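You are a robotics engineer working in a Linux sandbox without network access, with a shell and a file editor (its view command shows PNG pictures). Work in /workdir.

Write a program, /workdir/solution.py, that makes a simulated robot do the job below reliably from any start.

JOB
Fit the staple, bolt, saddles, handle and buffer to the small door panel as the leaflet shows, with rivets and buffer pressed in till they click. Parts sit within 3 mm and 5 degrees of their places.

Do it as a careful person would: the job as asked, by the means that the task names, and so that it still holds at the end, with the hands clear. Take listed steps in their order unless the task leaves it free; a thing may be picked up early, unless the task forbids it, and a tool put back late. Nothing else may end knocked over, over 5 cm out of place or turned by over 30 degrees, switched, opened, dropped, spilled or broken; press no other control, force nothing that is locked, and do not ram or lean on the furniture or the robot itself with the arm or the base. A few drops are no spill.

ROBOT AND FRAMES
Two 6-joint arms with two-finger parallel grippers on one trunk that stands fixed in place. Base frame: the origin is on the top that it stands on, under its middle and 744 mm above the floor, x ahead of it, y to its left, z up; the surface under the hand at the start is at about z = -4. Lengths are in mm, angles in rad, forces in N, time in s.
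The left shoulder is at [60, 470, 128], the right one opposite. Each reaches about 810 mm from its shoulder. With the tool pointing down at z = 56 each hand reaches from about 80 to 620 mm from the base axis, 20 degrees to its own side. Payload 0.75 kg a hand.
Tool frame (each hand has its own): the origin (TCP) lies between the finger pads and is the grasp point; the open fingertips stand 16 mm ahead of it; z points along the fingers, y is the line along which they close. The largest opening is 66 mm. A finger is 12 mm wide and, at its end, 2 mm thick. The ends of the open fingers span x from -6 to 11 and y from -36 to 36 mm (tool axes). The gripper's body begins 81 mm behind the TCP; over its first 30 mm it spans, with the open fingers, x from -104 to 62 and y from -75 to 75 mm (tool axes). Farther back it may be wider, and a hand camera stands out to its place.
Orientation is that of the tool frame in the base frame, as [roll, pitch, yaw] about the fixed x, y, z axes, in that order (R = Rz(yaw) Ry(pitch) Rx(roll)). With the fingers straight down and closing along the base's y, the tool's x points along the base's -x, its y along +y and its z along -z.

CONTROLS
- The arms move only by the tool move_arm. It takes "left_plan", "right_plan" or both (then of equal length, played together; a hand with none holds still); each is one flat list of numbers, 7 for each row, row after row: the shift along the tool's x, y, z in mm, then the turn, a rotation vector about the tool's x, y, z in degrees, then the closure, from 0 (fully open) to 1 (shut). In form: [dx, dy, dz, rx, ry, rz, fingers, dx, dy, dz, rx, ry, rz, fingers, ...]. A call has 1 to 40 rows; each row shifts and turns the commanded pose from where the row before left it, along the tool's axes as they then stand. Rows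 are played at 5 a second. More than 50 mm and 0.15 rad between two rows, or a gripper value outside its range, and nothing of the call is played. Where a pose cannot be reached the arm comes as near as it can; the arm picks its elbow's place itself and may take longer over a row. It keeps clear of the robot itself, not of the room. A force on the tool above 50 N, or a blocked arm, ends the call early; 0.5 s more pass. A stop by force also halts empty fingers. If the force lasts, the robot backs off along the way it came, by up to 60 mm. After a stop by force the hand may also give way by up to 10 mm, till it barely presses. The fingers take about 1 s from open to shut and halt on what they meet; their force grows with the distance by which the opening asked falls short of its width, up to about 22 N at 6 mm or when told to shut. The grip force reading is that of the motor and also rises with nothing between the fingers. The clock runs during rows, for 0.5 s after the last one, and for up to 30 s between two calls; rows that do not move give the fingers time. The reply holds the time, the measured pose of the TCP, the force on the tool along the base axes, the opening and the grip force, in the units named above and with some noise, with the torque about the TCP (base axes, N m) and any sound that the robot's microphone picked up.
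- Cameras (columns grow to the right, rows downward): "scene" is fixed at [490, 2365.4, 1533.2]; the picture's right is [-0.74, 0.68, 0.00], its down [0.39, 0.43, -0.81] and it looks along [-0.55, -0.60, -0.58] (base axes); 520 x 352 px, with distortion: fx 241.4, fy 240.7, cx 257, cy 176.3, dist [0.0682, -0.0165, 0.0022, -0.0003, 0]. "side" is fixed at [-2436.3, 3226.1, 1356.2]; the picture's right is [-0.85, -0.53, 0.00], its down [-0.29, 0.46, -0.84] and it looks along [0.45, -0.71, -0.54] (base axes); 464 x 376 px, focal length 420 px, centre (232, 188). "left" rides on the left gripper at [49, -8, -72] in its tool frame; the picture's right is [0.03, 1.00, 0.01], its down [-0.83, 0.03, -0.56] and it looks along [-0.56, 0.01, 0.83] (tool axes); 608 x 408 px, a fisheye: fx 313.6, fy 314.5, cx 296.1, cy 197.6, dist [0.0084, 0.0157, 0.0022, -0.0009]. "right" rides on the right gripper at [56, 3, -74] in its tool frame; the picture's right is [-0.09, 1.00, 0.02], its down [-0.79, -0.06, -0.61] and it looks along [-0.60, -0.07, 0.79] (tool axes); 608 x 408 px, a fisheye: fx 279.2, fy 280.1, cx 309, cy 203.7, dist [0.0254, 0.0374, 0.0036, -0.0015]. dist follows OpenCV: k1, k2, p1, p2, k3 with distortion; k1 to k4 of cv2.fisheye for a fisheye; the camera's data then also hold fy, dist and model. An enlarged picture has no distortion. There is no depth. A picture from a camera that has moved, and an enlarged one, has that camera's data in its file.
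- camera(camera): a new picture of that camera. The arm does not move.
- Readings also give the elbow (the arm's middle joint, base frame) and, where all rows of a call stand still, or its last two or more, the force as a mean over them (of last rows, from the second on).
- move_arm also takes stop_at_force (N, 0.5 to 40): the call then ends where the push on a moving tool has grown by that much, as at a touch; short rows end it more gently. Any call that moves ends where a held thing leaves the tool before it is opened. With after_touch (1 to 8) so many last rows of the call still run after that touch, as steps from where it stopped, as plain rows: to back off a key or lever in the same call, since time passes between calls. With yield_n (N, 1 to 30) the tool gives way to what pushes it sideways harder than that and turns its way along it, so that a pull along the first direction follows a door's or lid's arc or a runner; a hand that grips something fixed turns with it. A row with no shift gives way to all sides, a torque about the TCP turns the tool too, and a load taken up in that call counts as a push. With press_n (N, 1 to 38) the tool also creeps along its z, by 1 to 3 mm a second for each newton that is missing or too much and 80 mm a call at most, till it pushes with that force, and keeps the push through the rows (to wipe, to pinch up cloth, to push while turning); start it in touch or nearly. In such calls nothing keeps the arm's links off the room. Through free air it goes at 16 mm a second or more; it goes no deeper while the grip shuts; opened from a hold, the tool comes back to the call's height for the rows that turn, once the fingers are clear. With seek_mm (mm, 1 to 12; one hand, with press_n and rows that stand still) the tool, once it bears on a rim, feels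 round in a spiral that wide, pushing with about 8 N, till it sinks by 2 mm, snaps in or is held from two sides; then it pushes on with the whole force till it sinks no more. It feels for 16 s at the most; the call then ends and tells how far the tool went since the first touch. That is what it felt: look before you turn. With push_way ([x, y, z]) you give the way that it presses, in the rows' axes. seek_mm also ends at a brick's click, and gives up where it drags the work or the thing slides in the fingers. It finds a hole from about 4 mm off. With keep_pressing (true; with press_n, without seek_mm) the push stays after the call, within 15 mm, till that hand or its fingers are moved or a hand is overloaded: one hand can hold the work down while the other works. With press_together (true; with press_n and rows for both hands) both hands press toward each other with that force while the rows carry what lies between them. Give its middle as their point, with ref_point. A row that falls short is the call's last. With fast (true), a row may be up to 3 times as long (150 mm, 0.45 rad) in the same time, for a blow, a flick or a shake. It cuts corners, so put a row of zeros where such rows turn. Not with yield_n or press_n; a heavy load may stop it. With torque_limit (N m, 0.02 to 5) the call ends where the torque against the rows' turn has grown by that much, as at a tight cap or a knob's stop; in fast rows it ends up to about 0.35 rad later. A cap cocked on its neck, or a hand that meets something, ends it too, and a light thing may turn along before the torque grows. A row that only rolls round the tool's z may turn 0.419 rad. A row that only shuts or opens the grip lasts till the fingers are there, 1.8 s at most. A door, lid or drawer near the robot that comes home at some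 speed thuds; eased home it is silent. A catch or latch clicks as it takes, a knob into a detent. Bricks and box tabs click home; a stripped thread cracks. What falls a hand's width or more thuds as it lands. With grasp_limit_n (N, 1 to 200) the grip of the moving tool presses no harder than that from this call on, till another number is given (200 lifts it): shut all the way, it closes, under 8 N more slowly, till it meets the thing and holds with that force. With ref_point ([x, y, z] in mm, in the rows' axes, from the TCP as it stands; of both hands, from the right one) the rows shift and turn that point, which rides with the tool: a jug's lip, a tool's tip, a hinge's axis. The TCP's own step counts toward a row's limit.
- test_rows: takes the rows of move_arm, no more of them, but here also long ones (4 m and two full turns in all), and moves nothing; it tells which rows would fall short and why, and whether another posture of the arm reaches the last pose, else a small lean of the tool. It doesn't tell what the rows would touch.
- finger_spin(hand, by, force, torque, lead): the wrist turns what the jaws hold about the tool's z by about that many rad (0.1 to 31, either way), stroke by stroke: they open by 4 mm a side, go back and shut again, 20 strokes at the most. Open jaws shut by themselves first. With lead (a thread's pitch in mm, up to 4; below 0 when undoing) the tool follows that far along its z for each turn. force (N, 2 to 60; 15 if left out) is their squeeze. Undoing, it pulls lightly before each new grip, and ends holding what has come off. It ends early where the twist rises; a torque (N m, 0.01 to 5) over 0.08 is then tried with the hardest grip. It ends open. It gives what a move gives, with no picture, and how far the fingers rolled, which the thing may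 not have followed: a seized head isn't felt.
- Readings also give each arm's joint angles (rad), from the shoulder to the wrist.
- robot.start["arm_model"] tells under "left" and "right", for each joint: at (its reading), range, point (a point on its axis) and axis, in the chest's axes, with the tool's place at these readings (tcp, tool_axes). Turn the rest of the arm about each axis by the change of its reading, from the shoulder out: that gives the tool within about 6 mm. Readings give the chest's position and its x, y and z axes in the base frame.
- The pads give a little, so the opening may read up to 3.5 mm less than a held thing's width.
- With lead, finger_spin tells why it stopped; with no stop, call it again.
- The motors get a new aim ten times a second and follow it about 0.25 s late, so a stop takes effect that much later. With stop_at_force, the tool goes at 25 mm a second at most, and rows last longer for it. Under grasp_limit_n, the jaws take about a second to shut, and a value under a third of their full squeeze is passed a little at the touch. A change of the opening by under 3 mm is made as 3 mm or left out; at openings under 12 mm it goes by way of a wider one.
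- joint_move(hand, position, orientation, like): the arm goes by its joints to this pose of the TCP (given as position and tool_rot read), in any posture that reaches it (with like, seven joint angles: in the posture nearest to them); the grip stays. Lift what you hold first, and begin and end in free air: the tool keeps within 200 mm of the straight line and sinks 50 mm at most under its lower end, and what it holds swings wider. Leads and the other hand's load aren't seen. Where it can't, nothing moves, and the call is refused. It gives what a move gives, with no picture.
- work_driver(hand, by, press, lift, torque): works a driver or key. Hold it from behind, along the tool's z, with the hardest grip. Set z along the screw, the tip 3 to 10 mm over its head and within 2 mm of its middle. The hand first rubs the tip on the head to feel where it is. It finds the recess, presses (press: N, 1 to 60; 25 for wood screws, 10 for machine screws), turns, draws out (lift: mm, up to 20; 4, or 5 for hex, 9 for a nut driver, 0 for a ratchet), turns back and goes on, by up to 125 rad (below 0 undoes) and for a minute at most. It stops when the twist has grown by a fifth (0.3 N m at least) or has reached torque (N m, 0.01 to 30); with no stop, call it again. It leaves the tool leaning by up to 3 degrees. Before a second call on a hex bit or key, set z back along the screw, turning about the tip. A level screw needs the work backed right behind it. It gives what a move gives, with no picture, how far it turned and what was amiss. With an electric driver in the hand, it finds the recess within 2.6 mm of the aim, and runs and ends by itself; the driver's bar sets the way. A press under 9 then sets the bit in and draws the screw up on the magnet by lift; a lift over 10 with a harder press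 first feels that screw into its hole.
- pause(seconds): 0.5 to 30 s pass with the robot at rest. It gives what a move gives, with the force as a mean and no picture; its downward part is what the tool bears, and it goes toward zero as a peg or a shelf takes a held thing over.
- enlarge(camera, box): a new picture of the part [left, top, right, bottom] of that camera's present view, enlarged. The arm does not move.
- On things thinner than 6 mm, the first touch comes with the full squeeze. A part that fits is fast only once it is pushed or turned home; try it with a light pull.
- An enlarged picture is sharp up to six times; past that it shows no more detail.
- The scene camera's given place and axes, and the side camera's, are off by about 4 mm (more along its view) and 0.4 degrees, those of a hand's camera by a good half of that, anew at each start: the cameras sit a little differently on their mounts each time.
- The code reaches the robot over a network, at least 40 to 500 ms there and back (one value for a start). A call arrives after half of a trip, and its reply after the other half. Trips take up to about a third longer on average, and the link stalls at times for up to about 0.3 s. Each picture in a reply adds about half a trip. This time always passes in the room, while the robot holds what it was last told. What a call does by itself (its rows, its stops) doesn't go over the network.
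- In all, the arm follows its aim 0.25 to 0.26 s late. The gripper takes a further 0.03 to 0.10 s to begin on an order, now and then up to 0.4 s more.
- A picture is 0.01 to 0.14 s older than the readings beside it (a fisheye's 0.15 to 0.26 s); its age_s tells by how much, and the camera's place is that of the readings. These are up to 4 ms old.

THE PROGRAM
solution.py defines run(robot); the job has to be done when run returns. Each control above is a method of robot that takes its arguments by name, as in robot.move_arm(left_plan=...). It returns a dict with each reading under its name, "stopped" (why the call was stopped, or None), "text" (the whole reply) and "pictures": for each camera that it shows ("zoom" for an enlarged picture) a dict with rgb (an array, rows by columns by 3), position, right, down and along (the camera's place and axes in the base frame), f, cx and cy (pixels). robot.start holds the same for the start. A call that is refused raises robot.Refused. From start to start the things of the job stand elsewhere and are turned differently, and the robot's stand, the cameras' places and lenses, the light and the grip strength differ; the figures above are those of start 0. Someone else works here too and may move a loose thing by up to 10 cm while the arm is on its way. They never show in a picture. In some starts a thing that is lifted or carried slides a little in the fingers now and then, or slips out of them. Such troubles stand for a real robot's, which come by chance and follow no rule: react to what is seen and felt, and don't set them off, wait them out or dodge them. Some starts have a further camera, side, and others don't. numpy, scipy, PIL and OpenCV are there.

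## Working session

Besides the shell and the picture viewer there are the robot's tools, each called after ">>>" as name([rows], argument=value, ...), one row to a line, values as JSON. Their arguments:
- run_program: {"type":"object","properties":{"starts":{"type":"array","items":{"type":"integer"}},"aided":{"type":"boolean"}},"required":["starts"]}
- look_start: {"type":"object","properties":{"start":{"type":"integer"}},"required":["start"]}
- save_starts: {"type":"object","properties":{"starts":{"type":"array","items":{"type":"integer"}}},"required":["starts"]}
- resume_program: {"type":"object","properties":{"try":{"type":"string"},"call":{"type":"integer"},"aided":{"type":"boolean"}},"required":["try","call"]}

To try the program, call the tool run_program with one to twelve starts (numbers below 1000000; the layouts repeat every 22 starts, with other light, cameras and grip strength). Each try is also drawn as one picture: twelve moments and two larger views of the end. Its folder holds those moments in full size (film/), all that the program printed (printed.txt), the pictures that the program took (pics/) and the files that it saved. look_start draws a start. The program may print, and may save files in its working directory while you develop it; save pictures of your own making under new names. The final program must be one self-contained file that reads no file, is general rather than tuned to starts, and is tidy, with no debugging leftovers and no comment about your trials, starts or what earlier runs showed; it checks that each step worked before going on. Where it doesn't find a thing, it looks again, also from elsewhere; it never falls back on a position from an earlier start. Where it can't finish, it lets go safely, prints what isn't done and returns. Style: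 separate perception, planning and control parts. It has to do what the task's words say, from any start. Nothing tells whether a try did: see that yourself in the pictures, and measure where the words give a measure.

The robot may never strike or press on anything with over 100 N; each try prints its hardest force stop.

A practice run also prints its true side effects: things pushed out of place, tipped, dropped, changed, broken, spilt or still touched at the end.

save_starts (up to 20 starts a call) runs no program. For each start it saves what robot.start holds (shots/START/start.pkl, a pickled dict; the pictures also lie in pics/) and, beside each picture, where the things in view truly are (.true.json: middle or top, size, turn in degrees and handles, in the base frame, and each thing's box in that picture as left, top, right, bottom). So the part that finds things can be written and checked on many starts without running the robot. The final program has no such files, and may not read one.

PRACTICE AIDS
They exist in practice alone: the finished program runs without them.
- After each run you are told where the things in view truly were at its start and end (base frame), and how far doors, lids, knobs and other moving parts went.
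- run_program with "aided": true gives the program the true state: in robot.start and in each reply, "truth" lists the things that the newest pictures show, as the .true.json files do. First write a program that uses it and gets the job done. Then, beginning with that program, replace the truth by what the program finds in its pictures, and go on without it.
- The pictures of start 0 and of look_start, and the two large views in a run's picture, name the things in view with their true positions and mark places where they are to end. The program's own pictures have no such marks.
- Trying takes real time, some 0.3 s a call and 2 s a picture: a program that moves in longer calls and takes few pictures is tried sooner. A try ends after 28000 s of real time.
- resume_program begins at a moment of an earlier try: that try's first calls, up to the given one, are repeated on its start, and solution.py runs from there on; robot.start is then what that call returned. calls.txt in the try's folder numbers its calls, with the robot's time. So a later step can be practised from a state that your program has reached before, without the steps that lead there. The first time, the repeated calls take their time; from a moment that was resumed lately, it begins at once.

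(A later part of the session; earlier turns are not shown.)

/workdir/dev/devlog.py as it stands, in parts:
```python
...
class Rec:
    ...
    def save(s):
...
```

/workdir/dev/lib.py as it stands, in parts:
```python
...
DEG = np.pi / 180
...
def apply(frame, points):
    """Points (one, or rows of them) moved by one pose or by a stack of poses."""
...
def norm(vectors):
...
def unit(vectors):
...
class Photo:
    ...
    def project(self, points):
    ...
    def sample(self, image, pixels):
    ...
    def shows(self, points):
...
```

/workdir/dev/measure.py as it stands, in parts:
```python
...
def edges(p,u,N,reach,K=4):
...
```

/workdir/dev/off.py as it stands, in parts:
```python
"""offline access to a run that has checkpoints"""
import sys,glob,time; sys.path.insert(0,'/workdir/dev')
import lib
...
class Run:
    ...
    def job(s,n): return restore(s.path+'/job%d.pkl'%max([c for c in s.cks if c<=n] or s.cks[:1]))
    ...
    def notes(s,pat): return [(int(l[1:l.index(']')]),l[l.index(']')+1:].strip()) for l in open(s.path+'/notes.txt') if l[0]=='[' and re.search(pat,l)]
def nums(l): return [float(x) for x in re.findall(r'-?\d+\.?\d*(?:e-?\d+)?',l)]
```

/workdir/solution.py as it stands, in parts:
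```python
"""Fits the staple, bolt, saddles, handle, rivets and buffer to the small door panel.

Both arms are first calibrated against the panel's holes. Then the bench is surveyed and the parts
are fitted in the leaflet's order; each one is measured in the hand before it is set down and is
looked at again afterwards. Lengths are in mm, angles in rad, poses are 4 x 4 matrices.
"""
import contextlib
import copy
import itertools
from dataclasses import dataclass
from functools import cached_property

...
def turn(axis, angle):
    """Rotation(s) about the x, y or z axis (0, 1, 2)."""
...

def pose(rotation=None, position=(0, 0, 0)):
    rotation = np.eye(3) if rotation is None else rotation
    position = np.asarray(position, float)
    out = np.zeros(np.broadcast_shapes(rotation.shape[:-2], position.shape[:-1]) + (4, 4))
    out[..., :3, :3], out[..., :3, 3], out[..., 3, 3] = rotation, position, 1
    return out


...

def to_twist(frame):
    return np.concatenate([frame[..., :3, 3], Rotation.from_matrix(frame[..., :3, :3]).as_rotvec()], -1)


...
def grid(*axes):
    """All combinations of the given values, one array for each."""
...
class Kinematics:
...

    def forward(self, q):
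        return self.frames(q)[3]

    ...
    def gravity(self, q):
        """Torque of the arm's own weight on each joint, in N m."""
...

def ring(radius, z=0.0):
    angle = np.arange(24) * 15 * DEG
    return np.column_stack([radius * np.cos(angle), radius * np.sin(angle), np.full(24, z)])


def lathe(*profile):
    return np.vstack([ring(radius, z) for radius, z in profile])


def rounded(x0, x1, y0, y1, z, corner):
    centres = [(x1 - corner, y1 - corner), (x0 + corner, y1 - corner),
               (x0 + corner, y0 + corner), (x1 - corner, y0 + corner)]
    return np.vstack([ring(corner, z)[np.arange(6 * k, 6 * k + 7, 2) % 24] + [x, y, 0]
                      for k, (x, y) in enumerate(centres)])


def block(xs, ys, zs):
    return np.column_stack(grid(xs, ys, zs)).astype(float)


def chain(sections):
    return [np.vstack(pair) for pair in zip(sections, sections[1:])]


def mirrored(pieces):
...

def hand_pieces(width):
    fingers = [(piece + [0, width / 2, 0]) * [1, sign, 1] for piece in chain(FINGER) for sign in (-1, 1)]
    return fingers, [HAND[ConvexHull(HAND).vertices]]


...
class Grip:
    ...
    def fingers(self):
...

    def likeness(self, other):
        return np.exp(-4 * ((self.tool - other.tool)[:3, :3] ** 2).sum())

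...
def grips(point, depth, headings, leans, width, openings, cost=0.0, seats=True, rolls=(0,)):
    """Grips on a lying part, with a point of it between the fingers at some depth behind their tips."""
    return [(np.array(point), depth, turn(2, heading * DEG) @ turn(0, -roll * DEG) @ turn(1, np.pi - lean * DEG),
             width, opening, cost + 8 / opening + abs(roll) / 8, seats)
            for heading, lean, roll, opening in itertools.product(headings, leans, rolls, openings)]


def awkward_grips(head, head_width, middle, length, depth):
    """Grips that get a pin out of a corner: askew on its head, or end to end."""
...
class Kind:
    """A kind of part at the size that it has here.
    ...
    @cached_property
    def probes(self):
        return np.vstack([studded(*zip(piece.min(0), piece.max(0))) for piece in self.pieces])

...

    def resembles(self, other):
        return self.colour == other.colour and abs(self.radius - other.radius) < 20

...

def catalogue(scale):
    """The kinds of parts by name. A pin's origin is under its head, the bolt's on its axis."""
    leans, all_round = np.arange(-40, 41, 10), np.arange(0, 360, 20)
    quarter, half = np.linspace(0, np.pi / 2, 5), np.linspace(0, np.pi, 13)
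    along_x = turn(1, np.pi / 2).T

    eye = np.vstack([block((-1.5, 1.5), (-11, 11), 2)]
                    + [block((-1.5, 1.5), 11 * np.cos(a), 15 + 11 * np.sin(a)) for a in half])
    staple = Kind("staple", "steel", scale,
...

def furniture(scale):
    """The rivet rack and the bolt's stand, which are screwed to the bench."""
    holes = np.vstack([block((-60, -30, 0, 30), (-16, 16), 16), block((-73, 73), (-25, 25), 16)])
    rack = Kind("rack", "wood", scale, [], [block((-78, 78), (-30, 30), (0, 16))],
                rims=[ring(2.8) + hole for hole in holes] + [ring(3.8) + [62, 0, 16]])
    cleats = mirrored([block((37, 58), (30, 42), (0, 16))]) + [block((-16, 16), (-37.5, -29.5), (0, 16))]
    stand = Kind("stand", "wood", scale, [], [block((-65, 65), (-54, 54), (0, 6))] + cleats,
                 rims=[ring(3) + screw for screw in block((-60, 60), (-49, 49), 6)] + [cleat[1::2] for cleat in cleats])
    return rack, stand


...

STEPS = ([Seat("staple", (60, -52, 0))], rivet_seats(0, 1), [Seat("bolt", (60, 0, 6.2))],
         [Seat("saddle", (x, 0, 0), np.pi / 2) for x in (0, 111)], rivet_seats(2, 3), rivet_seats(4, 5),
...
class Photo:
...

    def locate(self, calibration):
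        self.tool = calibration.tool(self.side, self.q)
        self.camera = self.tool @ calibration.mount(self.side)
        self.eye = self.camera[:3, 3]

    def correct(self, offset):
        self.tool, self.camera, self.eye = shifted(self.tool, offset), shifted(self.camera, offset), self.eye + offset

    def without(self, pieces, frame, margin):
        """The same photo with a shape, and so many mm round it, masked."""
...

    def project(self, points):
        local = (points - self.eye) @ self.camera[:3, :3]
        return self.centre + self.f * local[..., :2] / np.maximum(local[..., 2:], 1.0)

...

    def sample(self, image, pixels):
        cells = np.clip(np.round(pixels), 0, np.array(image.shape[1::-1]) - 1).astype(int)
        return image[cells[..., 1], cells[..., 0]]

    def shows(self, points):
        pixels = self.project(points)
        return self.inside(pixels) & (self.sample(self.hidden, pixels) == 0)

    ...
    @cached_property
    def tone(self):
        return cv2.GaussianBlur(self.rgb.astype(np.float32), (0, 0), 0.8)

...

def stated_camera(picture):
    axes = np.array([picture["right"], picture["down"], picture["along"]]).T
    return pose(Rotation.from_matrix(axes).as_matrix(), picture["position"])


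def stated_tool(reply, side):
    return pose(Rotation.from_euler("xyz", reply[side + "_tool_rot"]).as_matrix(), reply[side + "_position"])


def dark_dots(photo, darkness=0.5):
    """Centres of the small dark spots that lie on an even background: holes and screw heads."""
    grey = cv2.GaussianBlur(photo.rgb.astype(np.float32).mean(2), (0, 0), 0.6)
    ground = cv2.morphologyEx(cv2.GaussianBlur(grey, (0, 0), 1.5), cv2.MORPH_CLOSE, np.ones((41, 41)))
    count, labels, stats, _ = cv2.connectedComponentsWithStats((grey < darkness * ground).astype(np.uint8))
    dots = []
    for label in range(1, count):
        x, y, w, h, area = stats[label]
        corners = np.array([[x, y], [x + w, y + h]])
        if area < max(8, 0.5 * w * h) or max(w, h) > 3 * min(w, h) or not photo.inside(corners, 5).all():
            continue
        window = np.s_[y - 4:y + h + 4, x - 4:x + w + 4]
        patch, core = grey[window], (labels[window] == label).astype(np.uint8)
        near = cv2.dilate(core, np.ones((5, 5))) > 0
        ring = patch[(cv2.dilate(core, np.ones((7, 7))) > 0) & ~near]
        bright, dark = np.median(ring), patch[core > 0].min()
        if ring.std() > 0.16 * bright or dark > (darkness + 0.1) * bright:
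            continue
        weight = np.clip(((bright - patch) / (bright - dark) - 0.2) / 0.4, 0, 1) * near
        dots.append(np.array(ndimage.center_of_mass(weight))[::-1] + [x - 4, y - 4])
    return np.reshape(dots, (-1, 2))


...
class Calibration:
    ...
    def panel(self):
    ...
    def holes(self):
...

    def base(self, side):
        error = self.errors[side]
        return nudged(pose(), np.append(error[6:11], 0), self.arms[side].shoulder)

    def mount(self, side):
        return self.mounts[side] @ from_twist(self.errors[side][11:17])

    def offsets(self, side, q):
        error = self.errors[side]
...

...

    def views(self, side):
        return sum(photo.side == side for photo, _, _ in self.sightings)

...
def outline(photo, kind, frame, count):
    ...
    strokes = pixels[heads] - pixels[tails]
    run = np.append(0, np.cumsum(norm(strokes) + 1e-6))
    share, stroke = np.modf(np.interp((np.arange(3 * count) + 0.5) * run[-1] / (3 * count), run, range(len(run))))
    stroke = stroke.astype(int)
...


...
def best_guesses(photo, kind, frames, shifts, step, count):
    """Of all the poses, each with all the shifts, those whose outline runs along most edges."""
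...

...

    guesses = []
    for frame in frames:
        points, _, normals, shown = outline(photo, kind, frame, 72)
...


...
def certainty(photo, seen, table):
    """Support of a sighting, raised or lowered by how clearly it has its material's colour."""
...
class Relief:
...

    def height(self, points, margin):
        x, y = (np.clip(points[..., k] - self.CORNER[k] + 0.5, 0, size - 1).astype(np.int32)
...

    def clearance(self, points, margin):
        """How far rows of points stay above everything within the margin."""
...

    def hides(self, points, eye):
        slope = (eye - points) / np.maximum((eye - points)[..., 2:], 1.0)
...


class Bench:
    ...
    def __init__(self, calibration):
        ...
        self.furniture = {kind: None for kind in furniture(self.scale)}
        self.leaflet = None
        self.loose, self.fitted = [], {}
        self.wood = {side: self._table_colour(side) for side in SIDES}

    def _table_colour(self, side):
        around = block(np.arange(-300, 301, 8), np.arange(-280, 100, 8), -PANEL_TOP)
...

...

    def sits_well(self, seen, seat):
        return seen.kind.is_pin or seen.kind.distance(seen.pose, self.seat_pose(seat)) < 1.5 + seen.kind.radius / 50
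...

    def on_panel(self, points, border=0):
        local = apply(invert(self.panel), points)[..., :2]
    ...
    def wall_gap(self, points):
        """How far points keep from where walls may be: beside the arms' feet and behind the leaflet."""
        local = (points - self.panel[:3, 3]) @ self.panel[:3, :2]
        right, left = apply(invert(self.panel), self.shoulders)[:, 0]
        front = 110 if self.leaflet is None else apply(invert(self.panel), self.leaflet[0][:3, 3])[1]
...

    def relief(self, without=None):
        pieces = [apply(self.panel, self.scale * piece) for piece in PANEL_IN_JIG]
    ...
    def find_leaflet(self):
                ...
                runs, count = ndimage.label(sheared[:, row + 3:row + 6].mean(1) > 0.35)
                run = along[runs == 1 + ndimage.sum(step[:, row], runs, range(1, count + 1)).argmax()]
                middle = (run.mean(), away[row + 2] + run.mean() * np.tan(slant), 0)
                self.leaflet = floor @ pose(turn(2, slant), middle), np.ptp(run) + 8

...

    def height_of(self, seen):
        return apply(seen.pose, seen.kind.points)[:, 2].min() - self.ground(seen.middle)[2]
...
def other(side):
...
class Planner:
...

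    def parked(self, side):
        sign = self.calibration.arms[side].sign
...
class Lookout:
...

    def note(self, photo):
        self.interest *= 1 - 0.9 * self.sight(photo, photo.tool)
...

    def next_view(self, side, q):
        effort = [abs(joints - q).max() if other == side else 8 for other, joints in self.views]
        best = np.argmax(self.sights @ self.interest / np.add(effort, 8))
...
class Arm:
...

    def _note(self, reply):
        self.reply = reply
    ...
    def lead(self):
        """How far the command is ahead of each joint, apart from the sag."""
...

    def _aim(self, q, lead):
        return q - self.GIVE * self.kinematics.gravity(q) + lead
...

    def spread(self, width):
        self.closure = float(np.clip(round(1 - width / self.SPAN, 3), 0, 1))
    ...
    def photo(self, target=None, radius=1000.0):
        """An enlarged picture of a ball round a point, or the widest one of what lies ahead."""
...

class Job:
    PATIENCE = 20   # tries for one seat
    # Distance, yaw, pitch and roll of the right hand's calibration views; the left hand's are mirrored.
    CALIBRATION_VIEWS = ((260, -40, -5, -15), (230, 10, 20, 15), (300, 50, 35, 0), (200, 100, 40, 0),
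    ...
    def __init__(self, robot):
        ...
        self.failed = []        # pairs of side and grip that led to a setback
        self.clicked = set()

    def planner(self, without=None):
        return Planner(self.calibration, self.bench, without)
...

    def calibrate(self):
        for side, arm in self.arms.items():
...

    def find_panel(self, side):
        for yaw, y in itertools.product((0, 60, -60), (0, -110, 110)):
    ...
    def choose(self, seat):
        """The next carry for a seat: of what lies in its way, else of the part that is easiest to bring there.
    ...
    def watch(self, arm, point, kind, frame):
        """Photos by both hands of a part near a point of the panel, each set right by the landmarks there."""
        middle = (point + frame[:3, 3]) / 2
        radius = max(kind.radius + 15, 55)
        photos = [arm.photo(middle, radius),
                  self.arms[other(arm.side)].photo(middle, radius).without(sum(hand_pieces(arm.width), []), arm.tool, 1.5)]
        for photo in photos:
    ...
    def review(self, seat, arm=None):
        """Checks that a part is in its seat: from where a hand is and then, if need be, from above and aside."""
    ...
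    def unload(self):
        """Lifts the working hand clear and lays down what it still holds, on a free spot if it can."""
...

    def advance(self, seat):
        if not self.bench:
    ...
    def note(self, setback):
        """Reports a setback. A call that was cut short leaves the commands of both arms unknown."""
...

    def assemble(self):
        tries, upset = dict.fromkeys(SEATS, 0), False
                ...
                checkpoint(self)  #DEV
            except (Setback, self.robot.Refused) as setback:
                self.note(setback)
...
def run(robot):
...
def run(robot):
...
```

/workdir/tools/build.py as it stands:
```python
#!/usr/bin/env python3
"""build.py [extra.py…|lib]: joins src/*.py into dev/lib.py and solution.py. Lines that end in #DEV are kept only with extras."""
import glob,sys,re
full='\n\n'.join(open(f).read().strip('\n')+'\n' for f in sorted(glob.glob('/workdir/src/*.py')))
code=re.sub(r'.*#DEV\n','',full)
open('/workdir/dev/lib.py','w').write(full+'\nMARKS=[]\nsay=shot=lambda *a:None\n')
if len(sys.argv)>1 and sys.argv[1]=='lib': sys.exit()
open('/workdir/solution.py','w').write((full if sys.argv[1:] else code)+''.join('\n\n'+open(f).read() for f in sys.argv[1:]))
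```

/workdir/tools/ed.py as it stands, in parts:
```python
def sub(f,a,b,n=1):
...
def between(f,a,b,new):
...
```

View /tmp/m.jpg

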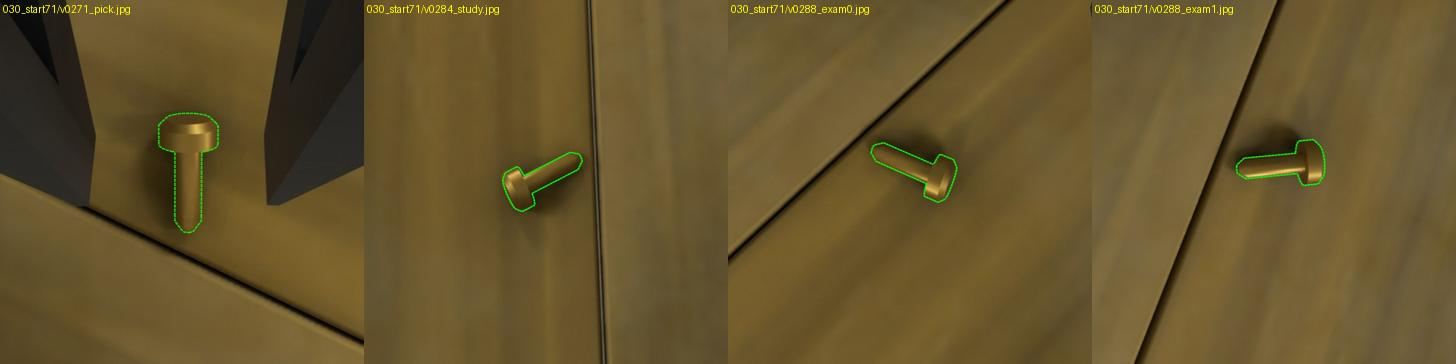

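```bash
cd /workdir && cat > /tmp/a.py <<'E'
import sys,glob,re; sys.path.insert(0,'/workdir/dev')
from off import *
rows=[]
for f in sorted(glob.glob('/workdir/runs/0[23][079]_start*/notes.txt')):
    if '020_' in f: continue
    mv=None
    for l in open(f):
        if '] move ' in l: mv=l
        if 'at grip' in l:
            v=nums(l); m=mv.split(); p=nums(mv[mv.index('[',3):])[:3]
            sh=np.array([60,-470 if m[4]=='right' else 470])
            if len(v)>=7: rows.append((norm(np.array(v[4:7])),f.split('/')[3],int(v[0]),m[2],m[4],round(norm(np.array(p[:2])-sh)),v[1:4]))
rows.sort(key=lambda r:-r[0]); print(len(rows),np.percentile([r[0] for r in rows],[50,75,90,97,99]))
for r in rows[:14]: print(r)
pins=[r for r in rows if r[3] in('rivet','buffer')]
for a,b in((0,260),(260,320),(320,400),(400,500),(500,700)):
    s=[r for r in pins if a<=r[5]<b]; print(a,b,len(s),np.percentile([r[0] for r in s],[10,50,90]).round(1),np.percentile([r[6][2] for r in s],[5,50,95]).round(2))
E
OMP_NUM_THREADS=1 python3 /tmp/a.py; grep -h " press" runs/0{29,30}_start*/notes.txt | awk '{print $3, $4}' | sort -k2 -n | tail -8
```

```text
649 [ 6.65 10.86 14.87 20.35 24.21]
(np.float64(45.430254236576744), '029_start49', 319, 'rivet', 'right', 233, [0.62, -1.44, 1.18])
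(np.float64(34.2843433654489), '027_start27', 150, 'rivet', 'right', 232, [-0.25, 0.43, 1.1])
(np.float64(33.44424315184902), '030_start71', 294, 'rivet', 'right', 232, [0.06, 1.32, 1.46])
(np.float64(27.12814590052184), '030_start68', 480, 'rivet', 'right', 199, [0.62, 0.35, 0.41])
(np.float64(26.267443727930587), '029_start53', 189, 'bolt', 'left', 360, [-1.24, 0.98, 3.52])
(np.float64(24.36673962597376), '030_start73', 395, 'rivet', 'right', 156, [-0.09, 0.0, 1.19])
(np.float64(24.314269472883613), '027_start31', 122, 'rivet', 'right', 293, [-0.04, -1.35, 1.9])
(np.float64(24.095028532873744), '027_start0', 457, 'rivet', 'right', 181, [0.2, 0.56, -0.39])
(np.float64(22.937988141944793), '030_start75', 126, 'rivet', 'right', 292, [1.33, 0.06, 1.69])
(np.float64(22.879731204714798), '030_start72', 410, 'rivet', 'right', 159, [0.0, -0.19, 0.36])
(np.float64(22.292846386228927), '027_start7', 546, 'buffer', 'right', 172, [-0.45, 0.09, 0.47])
(np.float64(22.277526792711978), '029_start47', 680, 'buffer', 'right', 151, [0.69, -1.21, 0.39])
(np.float64(22.25940026146257), '027_start29', 344, 'rivet', 'right', 156, [0.09, -0.4, 0.69])
(np.float64(22.06151626702027), '027_start31', 529, 'rivet', 'right', 222, [-0.07, -0.14, 0.52])
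0 260 47 [11.5 18.2 24.2] [-0.49  0.41  1.32]
260 320 57 [ 5.9 10.5 18.1] [-0.1   0.31  1.29]
320 400 164 [ 4.9  9.5 14.3] [-0.44  0.36  1.5 ]
400 500 134 [ 4.2  7.7 13.7] [-0.43  0.26  1.48]
500 700 48 [2.4 5.3 9.3] [-0.34  0.22  0.78]
45 25.0
40 26.2
55 26.3
50 26.4
40 27.5
35 28.2
50 28.4
50 29.0
```

```bash
cd /workdir && cat > /tmp/a.py <<'E'
import sys,glob,re; sys.path.insert(0,'/workdir/dev')
from off import *
from PIL import Image
out=[]
for k in (52,66,68,69,70,71,72,73,74,75,76,77):
    R=Run(30,k); J=R.job(200); B=J.bench
    if not B.leaflet: print(k,'none'); continue
    F,w=B.leaflet
    best=None
    u,v=np.meshgrid(np.linspace(-w/2,w/2,480),np.linspace(0.75*w,0,360))
    pts=apply(F,np.stack([u,v*np.cos(55*DEG),v*np.sin(55*DEG)],-1).reshape(-1,3))
    img=np.zeros((len(pts),3),np.uint8); qual=np.zeros(len(pts))
    nrm=F[:3,:3]@[0,-np.sin(55*DEG),np.cos(55*DEG)]
    for e in R.Z:
        b=e['args']['box']
        if b[2]-b[0]<200: continue
        p=R[e['n']]; s=p.shows(pts)*(unit(p.eye-pts)@nrm)/norm(p.eye-pts); m=s>qual
        img[m]=p.sample(p.rgb,p.project(pts[m])); qual[m]=s[m]
    print(k,round(w),(qual>0).mean().round(2)); Image.fromarray(img.reshape(360,480,3)).save('/tmp/leaf%d.jpg'%k)
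E
OMP_NUM_THREADS=1 python3 /tmp/a.py; python3 tools/mont.py /tmp/m.jpg 4 -s 0.9 /tmp/leaf[5-7]?.jpg; ls /workdir /workdir/shots | head -60
```

```text
52 463 0.93
66 468 0.46
68 453 0.78
69 448 0.89
70 453 0.87
71 448 0.75
72 438 0.76
73 413 0.88
74 458 0.91
75 458 0.77
76 413 0.8
77 448 0.89
/workdir:
dev
pics
runs
shots
solution.py
src
start0
tools

/workdir/shots:
0
1
10
11
2
22
23
24
25
26
27
28
29
3
30
31
32
33
4
44
45
46
47
48
49
5
50
51
6
7
8
9
```

View /tmp/m.jpg

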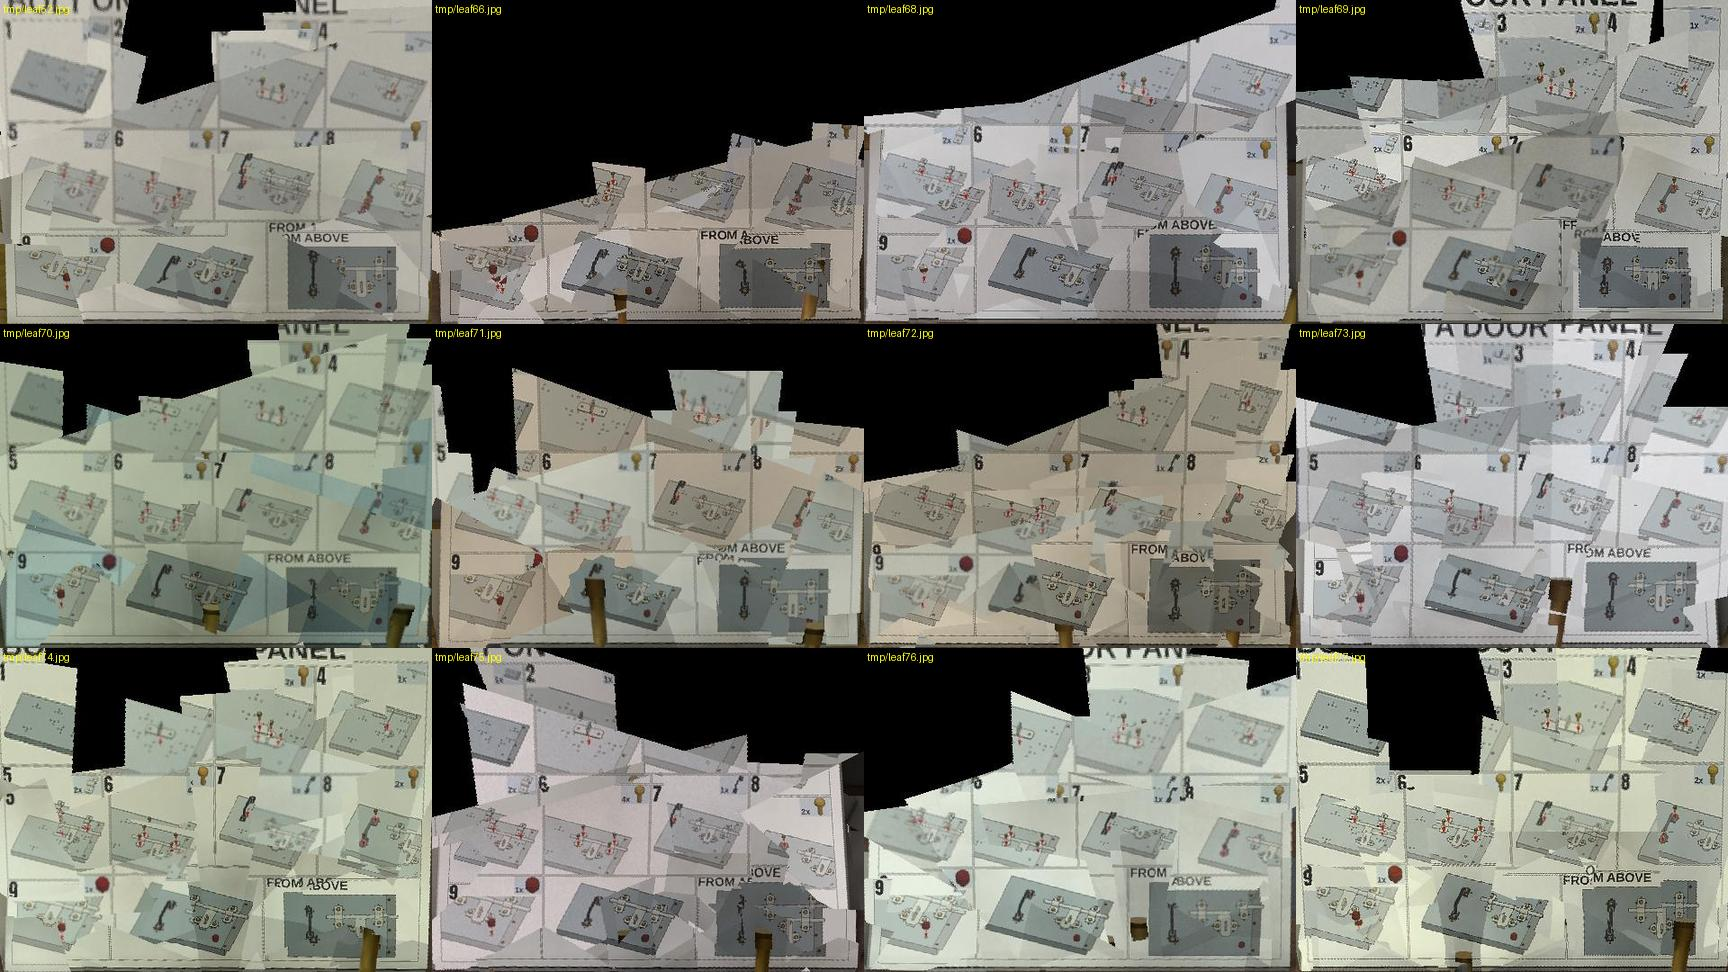

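```bash
cd /workdir && cp -r src /workdir/dev/src_030 && cat tools/ed.py && grep -nE '^.{121,}$' src/*.py | grep -v '#DEV' ; python3 tools/build.py && python3 - <<'E'
import ast,re
s=open('/workdir/solution.py').read(); t=ast.parse(s)
for n in ast.walk(t):
    if isinstance(n,(ast.FunctionDef,ast.ClassDef)):
        c=len(re.findall(r'\b'+n.name+r'\b',s))
        if c<2: print('unused',n.name)
    if isinstance(n,ast.FunctionDef):
        names={x.id for x in ast.walk(n) if isinstance(x,ast.Name) and isinstance(x.ctx,ast.Load)}
        for a in n.args.args:
            if a.arg not in names and a.arg!='self': print('unused arg',n.name,a.arg)
        for x in ast.walk(n):
            if isinstance(x,ast.Name) and isinstance(x.ctx,ast.Store) and x.id not in names and x.id!='_': print('unused var',n.name,x.id)
for x in ast.walk(t):
    if isinstance(x,ast.Attribute) and isinstance(x.ctx,ast.Store) and len(re.findall(r'\.'+x.attr+r'\b',s))<2: print('unused attr',x.attr)
for x in t.body:
    if isinstance(x,ast.Assign) and len(re.findall(r'\b'+x.targets[0].id+r'\b',s))<2: print('unused const',x.targets[0].id)
print('no doc:',[n.name for n in ast.walk(t) if isinstance(n,(ast.FunctionDef,ast.ClassDef)) and not ast.get_docstring(n) and n.name!='__init__'])
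tops={n.name for n in t.body if isinstance(n,ast.FunctionDef)}
for n in ast.walk(t):
    if isinstance(n,ast.FunctionDef):
        sh={x.id for x in ast.walk(n) if isinstance(x,ast.Name) and isinstance(x.ctx,ast.Store)}|{a.arg for a in n.args.args}
        if sh&tops: print('shadows',n.name,sh&tops)
print(len(s),len(s.split('\n')))
E
python3 -m pyflakes solution.py 2>&1 | head -3
```

```text
def sub(f,a,b,n=1):
    f='/workdir/src/'+f if '/' not in f else f
    s=open(f).read(); assert s.count(a)>=1,(f,a); open(f,'w').write(s.replace(a,b) if n==0 else s.replace(a,b,n))
def between(f,a,b,new):
    f='/workdir/src/'+f if '/' not in f else f
    s=open(f).read(); i=s.index(a); j=s.index(b,i+1) if b else len(s); open(f,'w').write(s[:i]+new+s[j:])
H,S,C,R,B,P,K,J='00_head.py 10_shapes.py 20_camera.py 30_recognition.py 40_bench.py 50_planning.py 60_control.py 70_job.py'.split()
src/10_shapes.py:195:                  grips((0, 0, 15), 8, (90, 270), leans, 3, (16,)) + grips((0, 0, 14), 6, (0, 180), leans, 22, (12,), 1.5),
src/10_shapes.py:218:                            for grip in grips((x, 0, 13), 3, (90, 270), (-75, -62, -55, 55, 62, 75), 8.8, (9,), 3, False)]))
src/10_shapes.py:223:                [grip for y in (-15, -23, -31) for grip in grips((0, y, 0), 3.7, (90, 270), leans, 30, (14, 8), -y / 8 - 1.8)]
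src/30_recognition.py:155:    for score, frame in best_guesses(photos[0], kind, pose(rotations, point - rotations @ kind.middle), across, step, 150):
src/40_bench.py:76:            sure = certainty(photos[0], seen, self.wood[photos[0].side]) > 0.58 and norm((seen.pose - frame)[:2, 3]) < 2.2
src/40_bench.py:118:        return np.minimum(np.minimum(right + 105 - local[..., 0], local[..., 0] - left + 160), front + 180 - local[..., 1])
src/40_bench.py:213:            if seen and seen.support > 0.36 and (thorough or relief.clearance(apply(seen.pose, seen.kind.points), 1) > -20):
src/50_planning.py:170:        heading, tilt, flip, lean = (DEG * angle for angle in grid(np.arange(0, 360, 15), (0, 20), (0, 180), (-20, 0, 20)))
src/70_job.py:230:                  self.arms[other(arm.side)].photo(middle, radius).without(sum(hand_pieces(arm.width), []), arm.tool, 1.5)]
no doc: ['pose', 'invert', 'shifted', 'to_twist', 'norm', 'unit', 'angle_between', 'ring', 'lathe', 'rounded', 'block', 'chain', 'mirrored', 'hand_pieces', 'rivet_seats', 'disc', 'stated_camera', 'stated_tool', 'other', 'Job', 'run', 'forward', 'fingers', 'likeness', 'probes', 'resembles', 'locate', 'correct', 'project', 'inside', 'sample', 'shows', 'tone', 'panel', 'scale', 'holes', 'base', 'mount', 'offsets', 'views', 'middle', 'score', 'fit', 'height', 'hides', '_table_colour', 'seat_pose', 'sits_well', 'on_panel', 'relief', 'height_of', 'parked', 'note', 'next_view', '_note', 'tool', '_aim', 'spread', 'planner', 'park', 'calibrate', 'find_panel', 'advance', 'assemble', 'report', 'residuals', 'shown', 'raised', 'detour', 'margin']
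shadows dark_dots {'ring'}
shadows outline {'run'}
shadows likeness {'other'}
shadows resembles {'other'}
shadows find_leaflet {'run'}
shadows next_view {'other'}
115265 2162
python3.13: No module named pyflakes
```

```bash
cd /workdir/tools && cat > /tmp/e.py <<'E'
import sys,re; sys.path.insert(0,'/workdir/tools')
from ed import *
def doc(f,sig,text):
    s=open('/workdir/src/'+f).read(); m=list(re.finditer(r'^( *)'+re.escape(sig)+r'.*:\n',s,re.M)); assert len(m)==1,(f,sig,len(m))
    m=m[0]; open('/workdir/src/'+f,'w').write(s[:m.end()]+m.group(1)+'    """'+text+'"""\n'+s[m.end():])

# ---- head
between(H,'"""Fits the staple','import contextlib','''"""Fits the staple, bolt, saddles, handle, rivets and buffer to the small door panel.

Both arms are first calibrated against the panel's holes. Then the bench is surveyed and the parts
are fitted in the leaflet's order; each one is measured in the hand before it is set down and is
looked at again afterwards, and each rivet and the buffer is pressed till its click is heard.

The sections: geometry, the things' shapes, perception (Photo, Calibration, Bench), planning
(Planner, Lookout), control (Arm) and the sequence that ties them together (Job).
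Lengths are in mm, angles in rad, forces in N; poses are 4 x 4 matrices.
"""
''')
doc(H,'def pose(','Pose(s) from rotation(s) and position(s).')
doc(H,'def to_twist(','Shift and rotation vector of a pose.')
doc(H,'def forward(','Tool pose(s) for joint angles.')

# ---- shapes
doc(S,'def ring(','A level circle of points.')
doc(S,'def lathe(','A round piece from pairs of radius and height.')
doc(S,'def rounded(','A level rectangle with round corners.')
doc(S,'def block(','The points with all combinations of these coordinates.')
doc(S,'def chain(','The pieces between successive cross sections.')
doc(S,'def hand_pieces(',"The pieces of the fingers at an opening, and those of the hand's body.")
sub(S,'''    def likeness(self, other):
        return np.exp(-4 * ((self.tool - other.tool)[:3, :3] ** 2).sum())''','''    def likeness(self, grip):
        """How nearly (0 to 1) the hand is turned as in another grip."""
        return np.exp(-4 * ((self.tool - grip.tool)[:3, :3] ** 2).sum())''')
sub(S,'''    def resembles(self, other):
        return self.colour == other.colour and abs(self.radius - other.radius) < 20''','''    def resembles(self, kind):
        """Whether the two could be mixed up from afar."""
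        return self.colour == kind.colour and abs(self.radius - kind.radius) < 20''')
doc(S,'def probes(','Points all over the part, for checks of clearance.')
between(S,'def catalogue(scale):','def furniture(scale):','''# Angles in degrees by which the hand may lean, and from which it may come.
LEANS, ALL_ROUND = np.arange(-40, 41, 10), np.arange(0, 360, 20)
QUARTER_CIRCLE = np.linspace(0, np.pi / 2, 5)
ALONG_X = turn(1, np.pi / 2).T


def staple_kind(scale):
    eye = np.vstack([block((-1.5, 1.5), (-11, 11), 2)]
                    + [block((-1.5, 1.5), 11 * np.cos(a), 15 + 11 * np.sin(a)) for a in np.linspace(0, np.pi, 13)])
    holds = (grips((0, 0, 15), 8, (90, 270), LEANS, 3, (16,))
             + grips((0, 0, 14), 6, (0, 180), LEANS, 22, (12,), 1.5))
    spare = (grips((0, 0, 16), 5, (90, 270), (-85, -60, 60, 85), 3, (16,), 3, False)
             + grips((0, 0, 3), 4, (0, 180), ALL_ROUND, 24, (12,), 4, False))
    return Kind("staple", "steel", scale, holds, [eye], sheets=[rounded(-33, 33, -12, 12, 2, 5)],
                rims=mirrored([ring(2.8, 2) + [24, 0, 0]]), upsets=((0, 94), (1, 143)), spare=spare)


def saddle_kind(scale):
    cuts = [[(7.7, 0), (9.2, 2)], [(5.7, 3), (7.7, 4)]]
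    cuts += [[(r * np.cos(a), 6.1 + r * np.sin(a)) for r in (5.7, 7.7)] for a in QUARTER_CIRCLE]
    arch = chain([np.vstack([block(x, (-11, 11), z) for x, z in cut]) for cut in cuts])
    foot = np.maximum(rounded(0, 33, -11, 11, 2, 3), [8.5, -11, 0])
    holds = grips((0, 0, 5.5), 2.3, (90, 270), (-20, -10, 0, 10, 20), 15.4, (12,))
    spare = (grips((0, 0, 9), 2, (90, 270), (-65, -50, 50, 65), 15.4, (12,), 3, False)
             + grips((0, 0, 6), 4, (0, 180), ALL_ROUND, 22, (12,), 4, False))
    return Kind("saddle", "steel", scale, holds, mirrored(arch), sheets=mirrored([foot]),
                rims=mirrored([ring(2.8, 2) + [23, 0, 0]]), entry=8, upsets=((0, 90), (1, 159)), spare=spare)


def handle_kind(scale):
    bend = [(ring(4.4) + [11, 0, 0]) @ turn(1, a) + [26, 0, 20] for a in QUARTER_CIRCLE]
    tube = chain([ring(4.4, 2) + [37, 0, 0], *bend, ring(4.4) @ ALONG_X + [0, 0, 31]])
    foot = [np.vstack([rounded(29, 64, -11, 11, z, 5) for z in (0, 2)]), lathe((7, 2), (4.4, 6)) + [37, 0, 0]]
    holds = grips((0, 0, 31), 9, (0, 180), LEANS, 8.8, (16,), rolls=(-25, 0, 25))
    spare = grips((0, 0, 31), 2.5, (0, 180), (0,), 8.8, (8,), 4, False, (-100, -85, 85, 100))
    for x in (-37, 37):
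        spare += grips((x, 0, 13), 3, (90, 270), (-75, -62, -55, 55, 62, 75), 8.8, (9,), 3, False)
    return Kind("handle", "black", scale, holds, mirrored(foot + tube),
                rims=mirrored([ring(2.8, 2) + [54, 0, 0]]), upsets=((0, 103),), spare=spare)


def bolt_kind(scale):
    bar = [lathe((4.4, -94.7), (5, -94.1), (5, 104.7), (4.4, 105.3)) @ ALONG_X, lathe((6.2, -16), (6.2, 16)) @ ALONG_X]
    hasp = np.vstack([block((-15, 15), (-5, -71), 0.8), block((-10, 10), -81, 0.8)])
    lip = block((-10, 10), (-81, -79), (-6.3, -1.2))
    slot = np.vstack([ring(2.75, 0.8) - [0, 41, 0], block((-2.75, 2.75), -65.4, 0.8)])
    holds = []
    for y in (-15, -23, -31):
        holds += grips((0, y, 0), 3.7, (90, 270), LEANS, 30, (14, 8), -y / 8 - 1.8)
    for x in (-27, 27):
        holds += grips((x, 0, 0), 4.5, (0, 180), LEANS, 10, (14,), 4)
    return Kind("bolt", "steel", scale, holds, [*bar, lip], sheets=[hasp], rims=[slot], turns=1, entry=21, reach=605)


def rivet_kind(scale):
    head, shank = lathe((5.5, 0), (5.5, 3.5), (4.2, 4.8)), lathe((2.5, 0), (2.5, -15), (1.1, -17))
    holds = (grips((0, 0, 1.75), 3.3, (0,), (-39, -34, -29, -24), 11, (12, 7))
             + grips((0, 0, -10), 3.2, (0, 180), (0,), 5, (7,), 4, False, (-20, 0, 20))
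             + awkward_grips(1.75, 11, -6.1, 21.8, 4.3))
    spare = (grips((0, 0, -7), 3, (0, 180), ALL_ROUND, 5, (10,), 8, False)
             + grips((0, 0, 1.75), 1.8, (0,), (-89, -79, -69), 11, (7,), 8, False)
             + grips((0, 0, 1.75), 1.8, (180,), (69, 79, 89), 11, (7,), 8, False))
    return Kind("rivet", "brass", scale, holds, [head, shank], turns=36, lean=78.6, entry=17, proud=5.3,
                upsets=((1, 180),), spare=spare)


def buffer_kind(scale):
    head, shank = lathe((9, 0), (9, 10), (7, 13)), lathe((3.5, 0), (3.5, -7.45), (2.2, -9))
    holds = grips((0, 0, 6), 5, (0,), (-40, -35), 18, (12, 7)) + awkward_grips(5, 18, 2, 22, 5)
    spare = grips((0, 0, 4), 3, (0, 180), ALL_ROUND, 18, (10,), 8, False)
    return Kind("buffer", "red", scale, holds, [head, shank], turns=36, lean=90, entry=9, proud=2.2,
                upsets=((1, 180), (1, 53)), spare=spare)


def catalogue(scale):
    """The kinds of parts by name. A pin's origin is under its head, the bolt's on its axis."""
    kinds = [make(scale) for make in (staple_kind, saddle_kind, handle_kind, bolt_kind, rivet_kind, buffer_kind)]
    return {kind.name: kind for kind in kinds}


''')
sub(S,'''    """Grips on a lying part, with a point of it between the fingers at some depth behind their tips."""''','''    """Grips on a lying part, with a point of it between the fingers at some depth behind their tips.

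    There is one for each heading, lean and roll of the hand (degrees) and each opening beyond the part's width.
    """''')
sub(S,'STEPS = ([Seat','# The order of the leaflet.\nSTEPS = ([Seat')

# ---- camera
doc(C,'def locate(','Works out where tool and camera were.')
doc(C,'def correct(','Shifts where tool and camera are taken to have been.')
doc(C,'def project(','Pixels of points in the base frame.')
doc(C,'def sample(','Values of an image of this size at pixels.')
doc(C,'def shows(','Which points are in the picture and not behind the fingers.')
doc(C,'def tone(','The picture, lightly smoothed.')
doc(C,'def stated_camera(',"A camera's pose as the robot states it.")
doc(C,'def stated_tool(',"A tool's pose as the robot states it.")
doc(C,'def base(',"The error in the pose of an arm's foot.")
doc(C,'def mount(',"True pose of a hand's camera in its tool frame.")
doc(C,'def offsets(','What has to be added to joint readings, for their zeros and for the flex under gravity.')
doc(C,'def views(','How many views of the panel a hand has given.')
sub(C,'''        ring = patch[(cv2''','''        rim = patch[(cv2''')
sub(C,'np.median(ring), patch','np.median(rim), patch'); sub(C,'if ring.std()','if rim.std()')

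# ---- recognition
sub(R,'''    run = np.append(0, np.cumsum(norm(strokes) + 1e-6))
    share, stroke = np.modf(np.interp((np.arange(3 * count) + 0.5) * run[-1] / (3 * count), run, range(len(run))))''',
'''    arc = np.append(0, np.cumsum(norm(strokes) + 1e-6))
    share, stroke = np.modf(np.interp((np.arange(3 * count) + 0.5) * arc[-1] / (3 * count), arc, range(len(arc))))''')
sub(R,'''    guesses = []
    for score, frame in best_guesses(photos[0], kind, pose(rotations, point - rotations @ kind.middle), across, step, 150):''',
'''    frames, guesses = pose(rotations, point - rotations @ kind.middle), []
    for score, frame in best_guesses(photos[0], kind, frames, across, step, 150):''')

# ---- bench
doc(B,'def height(','Height of the highest thing within the margin round each point.')
doc(B,'def hides(','Which points are behind something, as seen from an eye.')
doc(B,'def _table_colour(',"The colour of the table round the panel, as a hand's camera sees it.")
doc(B,'def sits_well(','Whether a part found at a seat is truly in it. A pin is held there by its hole.')
doc(B,'def on_panel(','Which points are over the panel, at least a border from its edges.')
doc(B,'def relief(',"The obstacles: the panel, the robot's feet, the leaflet and all things but one.")
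doc(B,'def height_of(','How far a part seems to float over the table or panel.')
sub(B,'''            sure = certainty(photos[0], seen, self.wood[photos[0].side]) > 0.58 and norm((seen.pose - frame)[:2, 3]) < 2.2''',
'''            centred = norm((seen.pose - frame)[:2, 3]) < 2.2
            sure = centred and certainty(photos[0], seen, self.wood[photos[0].side]) > 0.58''')
sub(B,'''        local = (points - self.panel[:3, 3]) @ self.panel[:3, :2]
''','''        x, y = np.moveaxis((points - self.panel[:3, 3]) @ self.panel[:3, :2], -1, 0)
''')
sub(B,'''np.minimum(np.minimum(right + 105 - local[..., 0], local[..., 0] - left + 160), front + 180 - local[..., 1])''','''np.minimum(np.minimum(right + 105 - x, x - left + 160), front + 180 - y)''')
sub(B,'''            if seen and seen.support > 0.36 and (thorough or relief.clearance(apply(seen.pose, seen.kind.points), 1) > -20):
''','''            if not seen or seen.support <= 0.36:
                continue
            if thorough or relief.clearance(apply(seen.pose, seen.kind.points), 1) > -20:
''')
sub(B,'''                run = along[runs == 1 + ndimage.sum(step[:, row], runs, range(1, count + 1)).argmax()]
                middle = (run.mean(), away[row + 2] + run.mean() * np.tan(slant), 0)
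                self.leaflet = floor @ pose(turn(2, slant), middle), np.ptp(run) + 8''','''                edge = along[runs == 1 + ndimage.sum(step[:, row], runs, range(1, count + 1)).argmax()]
                middle = (edge.mean(), away[row + 2] + edge.mean() * np.tan(slant), 0)
                self.leaflet = floor @ pose(turn(2, slant), middle), np.ptp(edge) + 8''')
sub(B,'''        self.leaflet = None
        self.loose, self.fitted = [], {}
''','''        self.leaflet = None   # the pose of its lower edge and its width
        self.loose = []       # sightings
        self.fitted = {}      # sightings by seat
''')

# ---- planning
doc(P,'def parked(','The posture in which an arm is out of the way and its camera watches the panel.')
sub(P,'''        heading, tilt, flip, lean = (DEG * angle for angle in grid(np.arange(0, 360, 15), (0, 20), (0, 180), (-20, 0, 20)))''',
'''        heading, tilt, flip, lean = DEG * np.array(grid(np.arange(0, 360, 15), (0, 20), (0, 180), (-20, 0, 20)))''')
doc(P,'def note(','Makes the cells that a photo has shown matter less.')
doc(P,'def next_view(','The hand and the posture that show most for the way from where the busy arm is.')
sub(P,'if other == side else 8 for other, joints','if hand == side else 8 for hand, joints')

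# ---- control
doc(K,'def _note(','Takes in the readings of a reply.')
doc(K,'def _aim(','The command, in joint angles, that holds the arm at q with this lead.')
doc(K,'def spread(','Sets the opening of the fingers; at 0 they grip with their full force.')

# ---- job
sub(J,'''class Job:
''','''class Job:
    """Looks, plans and acts seat by seat, and takes stock after every setback. One arm works at a time."""
''')
def heading(sig,text): sub(J,'    def '+sig,'    # ---- '+text+' ----\n\n    def '+sig)
heading('planner(','Getting about'); heading('calibrate(','Finding things'); heading('choose(','Taking parts up')
heading('watch(','Setting parts down'); heading('review(','Fitting and checking'); heading('unload(','Setbacks and the order of work')
doc(J,'def planner(','A planner for the bench as it is now, apart from one thing that is to be touched.')
doc(J,'def calibrate(','Shows the panel to both hands from many sides.')
doc(J,'def find_panel(',"Looks from one place after another till a hand's camera shows the panel's holes.")
doc(J,'def advance(','Does the next thing that a seat needs.')
doc(J,'def assemble(','Works till no seat is open or one has used up its tries.')
sub(J,'''        radius = max(kind.radius + 15, 55)
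        photos = [arm.photo(middle, radius),
                  self.arms[other(arm.side)].photo(middle, radius).without(sum(hand_pieces(arm.width), []), arm.tool, 1.5)]''',
'''        radius, (fingers, body) = max(kind.radius + 15, 55), hand_pieces(arm.width)
        photos = [arm.photo(middle, radius),
                  self.arms[other(arm.side)].photo(middle, radius).without(fingers + body, arm.tool, 1.5)]''')
sub(J,'''            except (Setback, self.robot.Refused) as setback:''','''            except self.troubles as setback:''',0)
sub(J,'''        self.clicked = set()
''','''        self.clicked = set()    # seats whose pins were heard to click
        self.troubles = (Setback, robot.Refused, ValueError, cv2.error)   # the last two: a fit that breaks down
''')
E
python3 /tmp/e.py && cd /workdir && grep -nE '^.{121,}$' src/*.py | grep -v '#DEV'; python3 tools/build.py && cat > /tmp/c.py <<'E'
import glob,numpy as np,types,sys
def load(d,n):
    m=types.ModuleType(n); sys.modules[n]=m; exec('\n\n'.join(open(f).read() for f in sorted(glob.glob(d+'/*.py'))),m.__dict__); return m
a,b=load('/workdir/dev/src_030','a'),load('/workdir/src','b')
A,B=a.catalogue(1.03),b.catalogue(1.03); assert list(A)==list(B)
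for k in A:
    x,y=A[k],B[k]; assert np.array_equal(x.points,y.points) and len(x.grips)==len(y.grips) and len(x.sheets)==len(y.sheets) and len(x.rims)==len(y.rims)
    for g,h in zip(x.grips,y.grips): assert np.allclose(g.tool,h.tool) and (g.width,g.opening,g.cost,g.seats)==(h.width,h.opening,h.cost,h.seats)
    for f in 'colour turns entry is_pin proud reach'.split(): assert getattr(x,f)==getattr(y,f)
    assert np.array_equal(x.faces,y.faces)
print('same')
E
python3 /tmp/c.py; grep -nE 'say\(|shot\(|MARKS|checkpoint|open\(|DEV' solution.py; sed -n '/def unload/,$p' solution.py
```

```text
same
225:PANEL_MARKS = ([ring(3.2) + [140, y, 0] for y in (-120, -45, 50)]
1162:        rims = PANEL_MARKS + [ring(3.8 if hole == 8 else 2.8) + PANEL_HOLES[hole] for hole in range(9)
    def unload(self):
        """Lifts the working hand clear and lays down what it still holds, on a free spot if it can."""
        arm, load, relief = self.arms[self.busy or SIDES[0]], self.load, self.planner().relief
        if load:
            self.hint = apply(arm.tool, FINGERTIP)
            load.setbacks += 1
            if load.setbacks > 2:
                self.load = None
                with contextlib.suppress(Setback):
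                    arm.rise(min(-relief.clearance(apply(arm.tool @ load.held, load.move.part.kind.probes), 1), 0))
                arm.spread(load.move.grip.opening)
            else:
                arm.spread(0)
                self.load = load if arm.width > 1 else None
        height = relief.clearance(apply(arm.tool, FINGERTIP[None]), 10)
        if height < HOVER - 10:
            arm.rise(HOVER - max(height, 0))
        if self.load:
            move = self.planner().laying(load.move.part, load.move.side, load.move.grip, load.held)
            if not np.isfinite(move.cost):
                raise Setback(f"there is no room to lay the {move.part.kind.name} down")
            self.place(move)

    def recover(self):
        """Takes stock after a setback: checks the parts that are not fast yet and looks for the missing ones."""
        self.unload()
        bench, hint, seat = self.bench, self.hint, self.open_seats()[0]
        if hint is not None and bench.on_panel(hint, -40):
            if seat not in bench.fitted and bench.kinds[seat.name] in bench.missing():
                self.review(seat)
            self.check_seats(SEATS)
        if bench.missing():
            self.search(True, hint)

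    def open_seats(self):
        """The seats that still need work, in order. The pins of a step are all set before they are pressed."""
        fitted = self.bench.fitted if self.bench else {}
        return [seat for step in STEPS for seat in sorted(step, key=lambda seat: seat in fitted)
                if seat not in fitted or (fitted[seat].kind.is_pin and seat not in self.clicked)]

    def advance(self, seat):
        """Does the next thing that a seat needs."""
        if not self.bench:
            self.calibrate()
        elif not self.surveyed:
            self.bench.find_leaflet()
            self.search(False)
            if self.bench.missing():
                self.search(True)
            self.surveyed = True
        elif seat in self.bench.fitted:
            self.press(seat)
        else:
            self.carry(seat)

    def note(self, setback):
        """Reports a setback. A call that was cut short leaves the commands of both arms unknown."""
        print(f"Setback: {setback}")
        for arm in self.arms.values():
            arm.command_known = False

    def assemble(self):
        """Works till no seat is open or one has used up its tries."""
        tries, upset = dict.fromkeys(SEATS, 0), False
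        while self.open_seats() and max(tries.values()) < self.PATIENCE:
            tries[self.open_seats()[0]] += 1
            try:
                if upset and self.surveyed:
                    self.recover()
                upset = False
                self.advance(self.open_seats()[0])
            except self.troubles as setback:
                self.note(setback)
                upset = True

    def withdraw(self):
        """Lays down what is held and takes the hands away."""
        for _ in range(3):
            try:
                if self.bench:
                    self.unload()
                return self.park()
            except self.troubles as setback:
                self.note(setback)

    def report(self):
        for seat in self.open_seats():
            state = "has not clicked" if self.bench and seat in self.bench.fitted else "is not fitted"
            print(f"Not done: part {SEATS.index(seat) + 1} of {len(SEATS)}, a {seat.name}, {state}.")
        if not self.open_seats():
            print("All parts are fitted, and the rivets and the buffer have clicked.")


def run(robot):
    job = Job(robot)
    try:
        job.assemble()
    finally:
        job.withdraw()
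        job.report()
```

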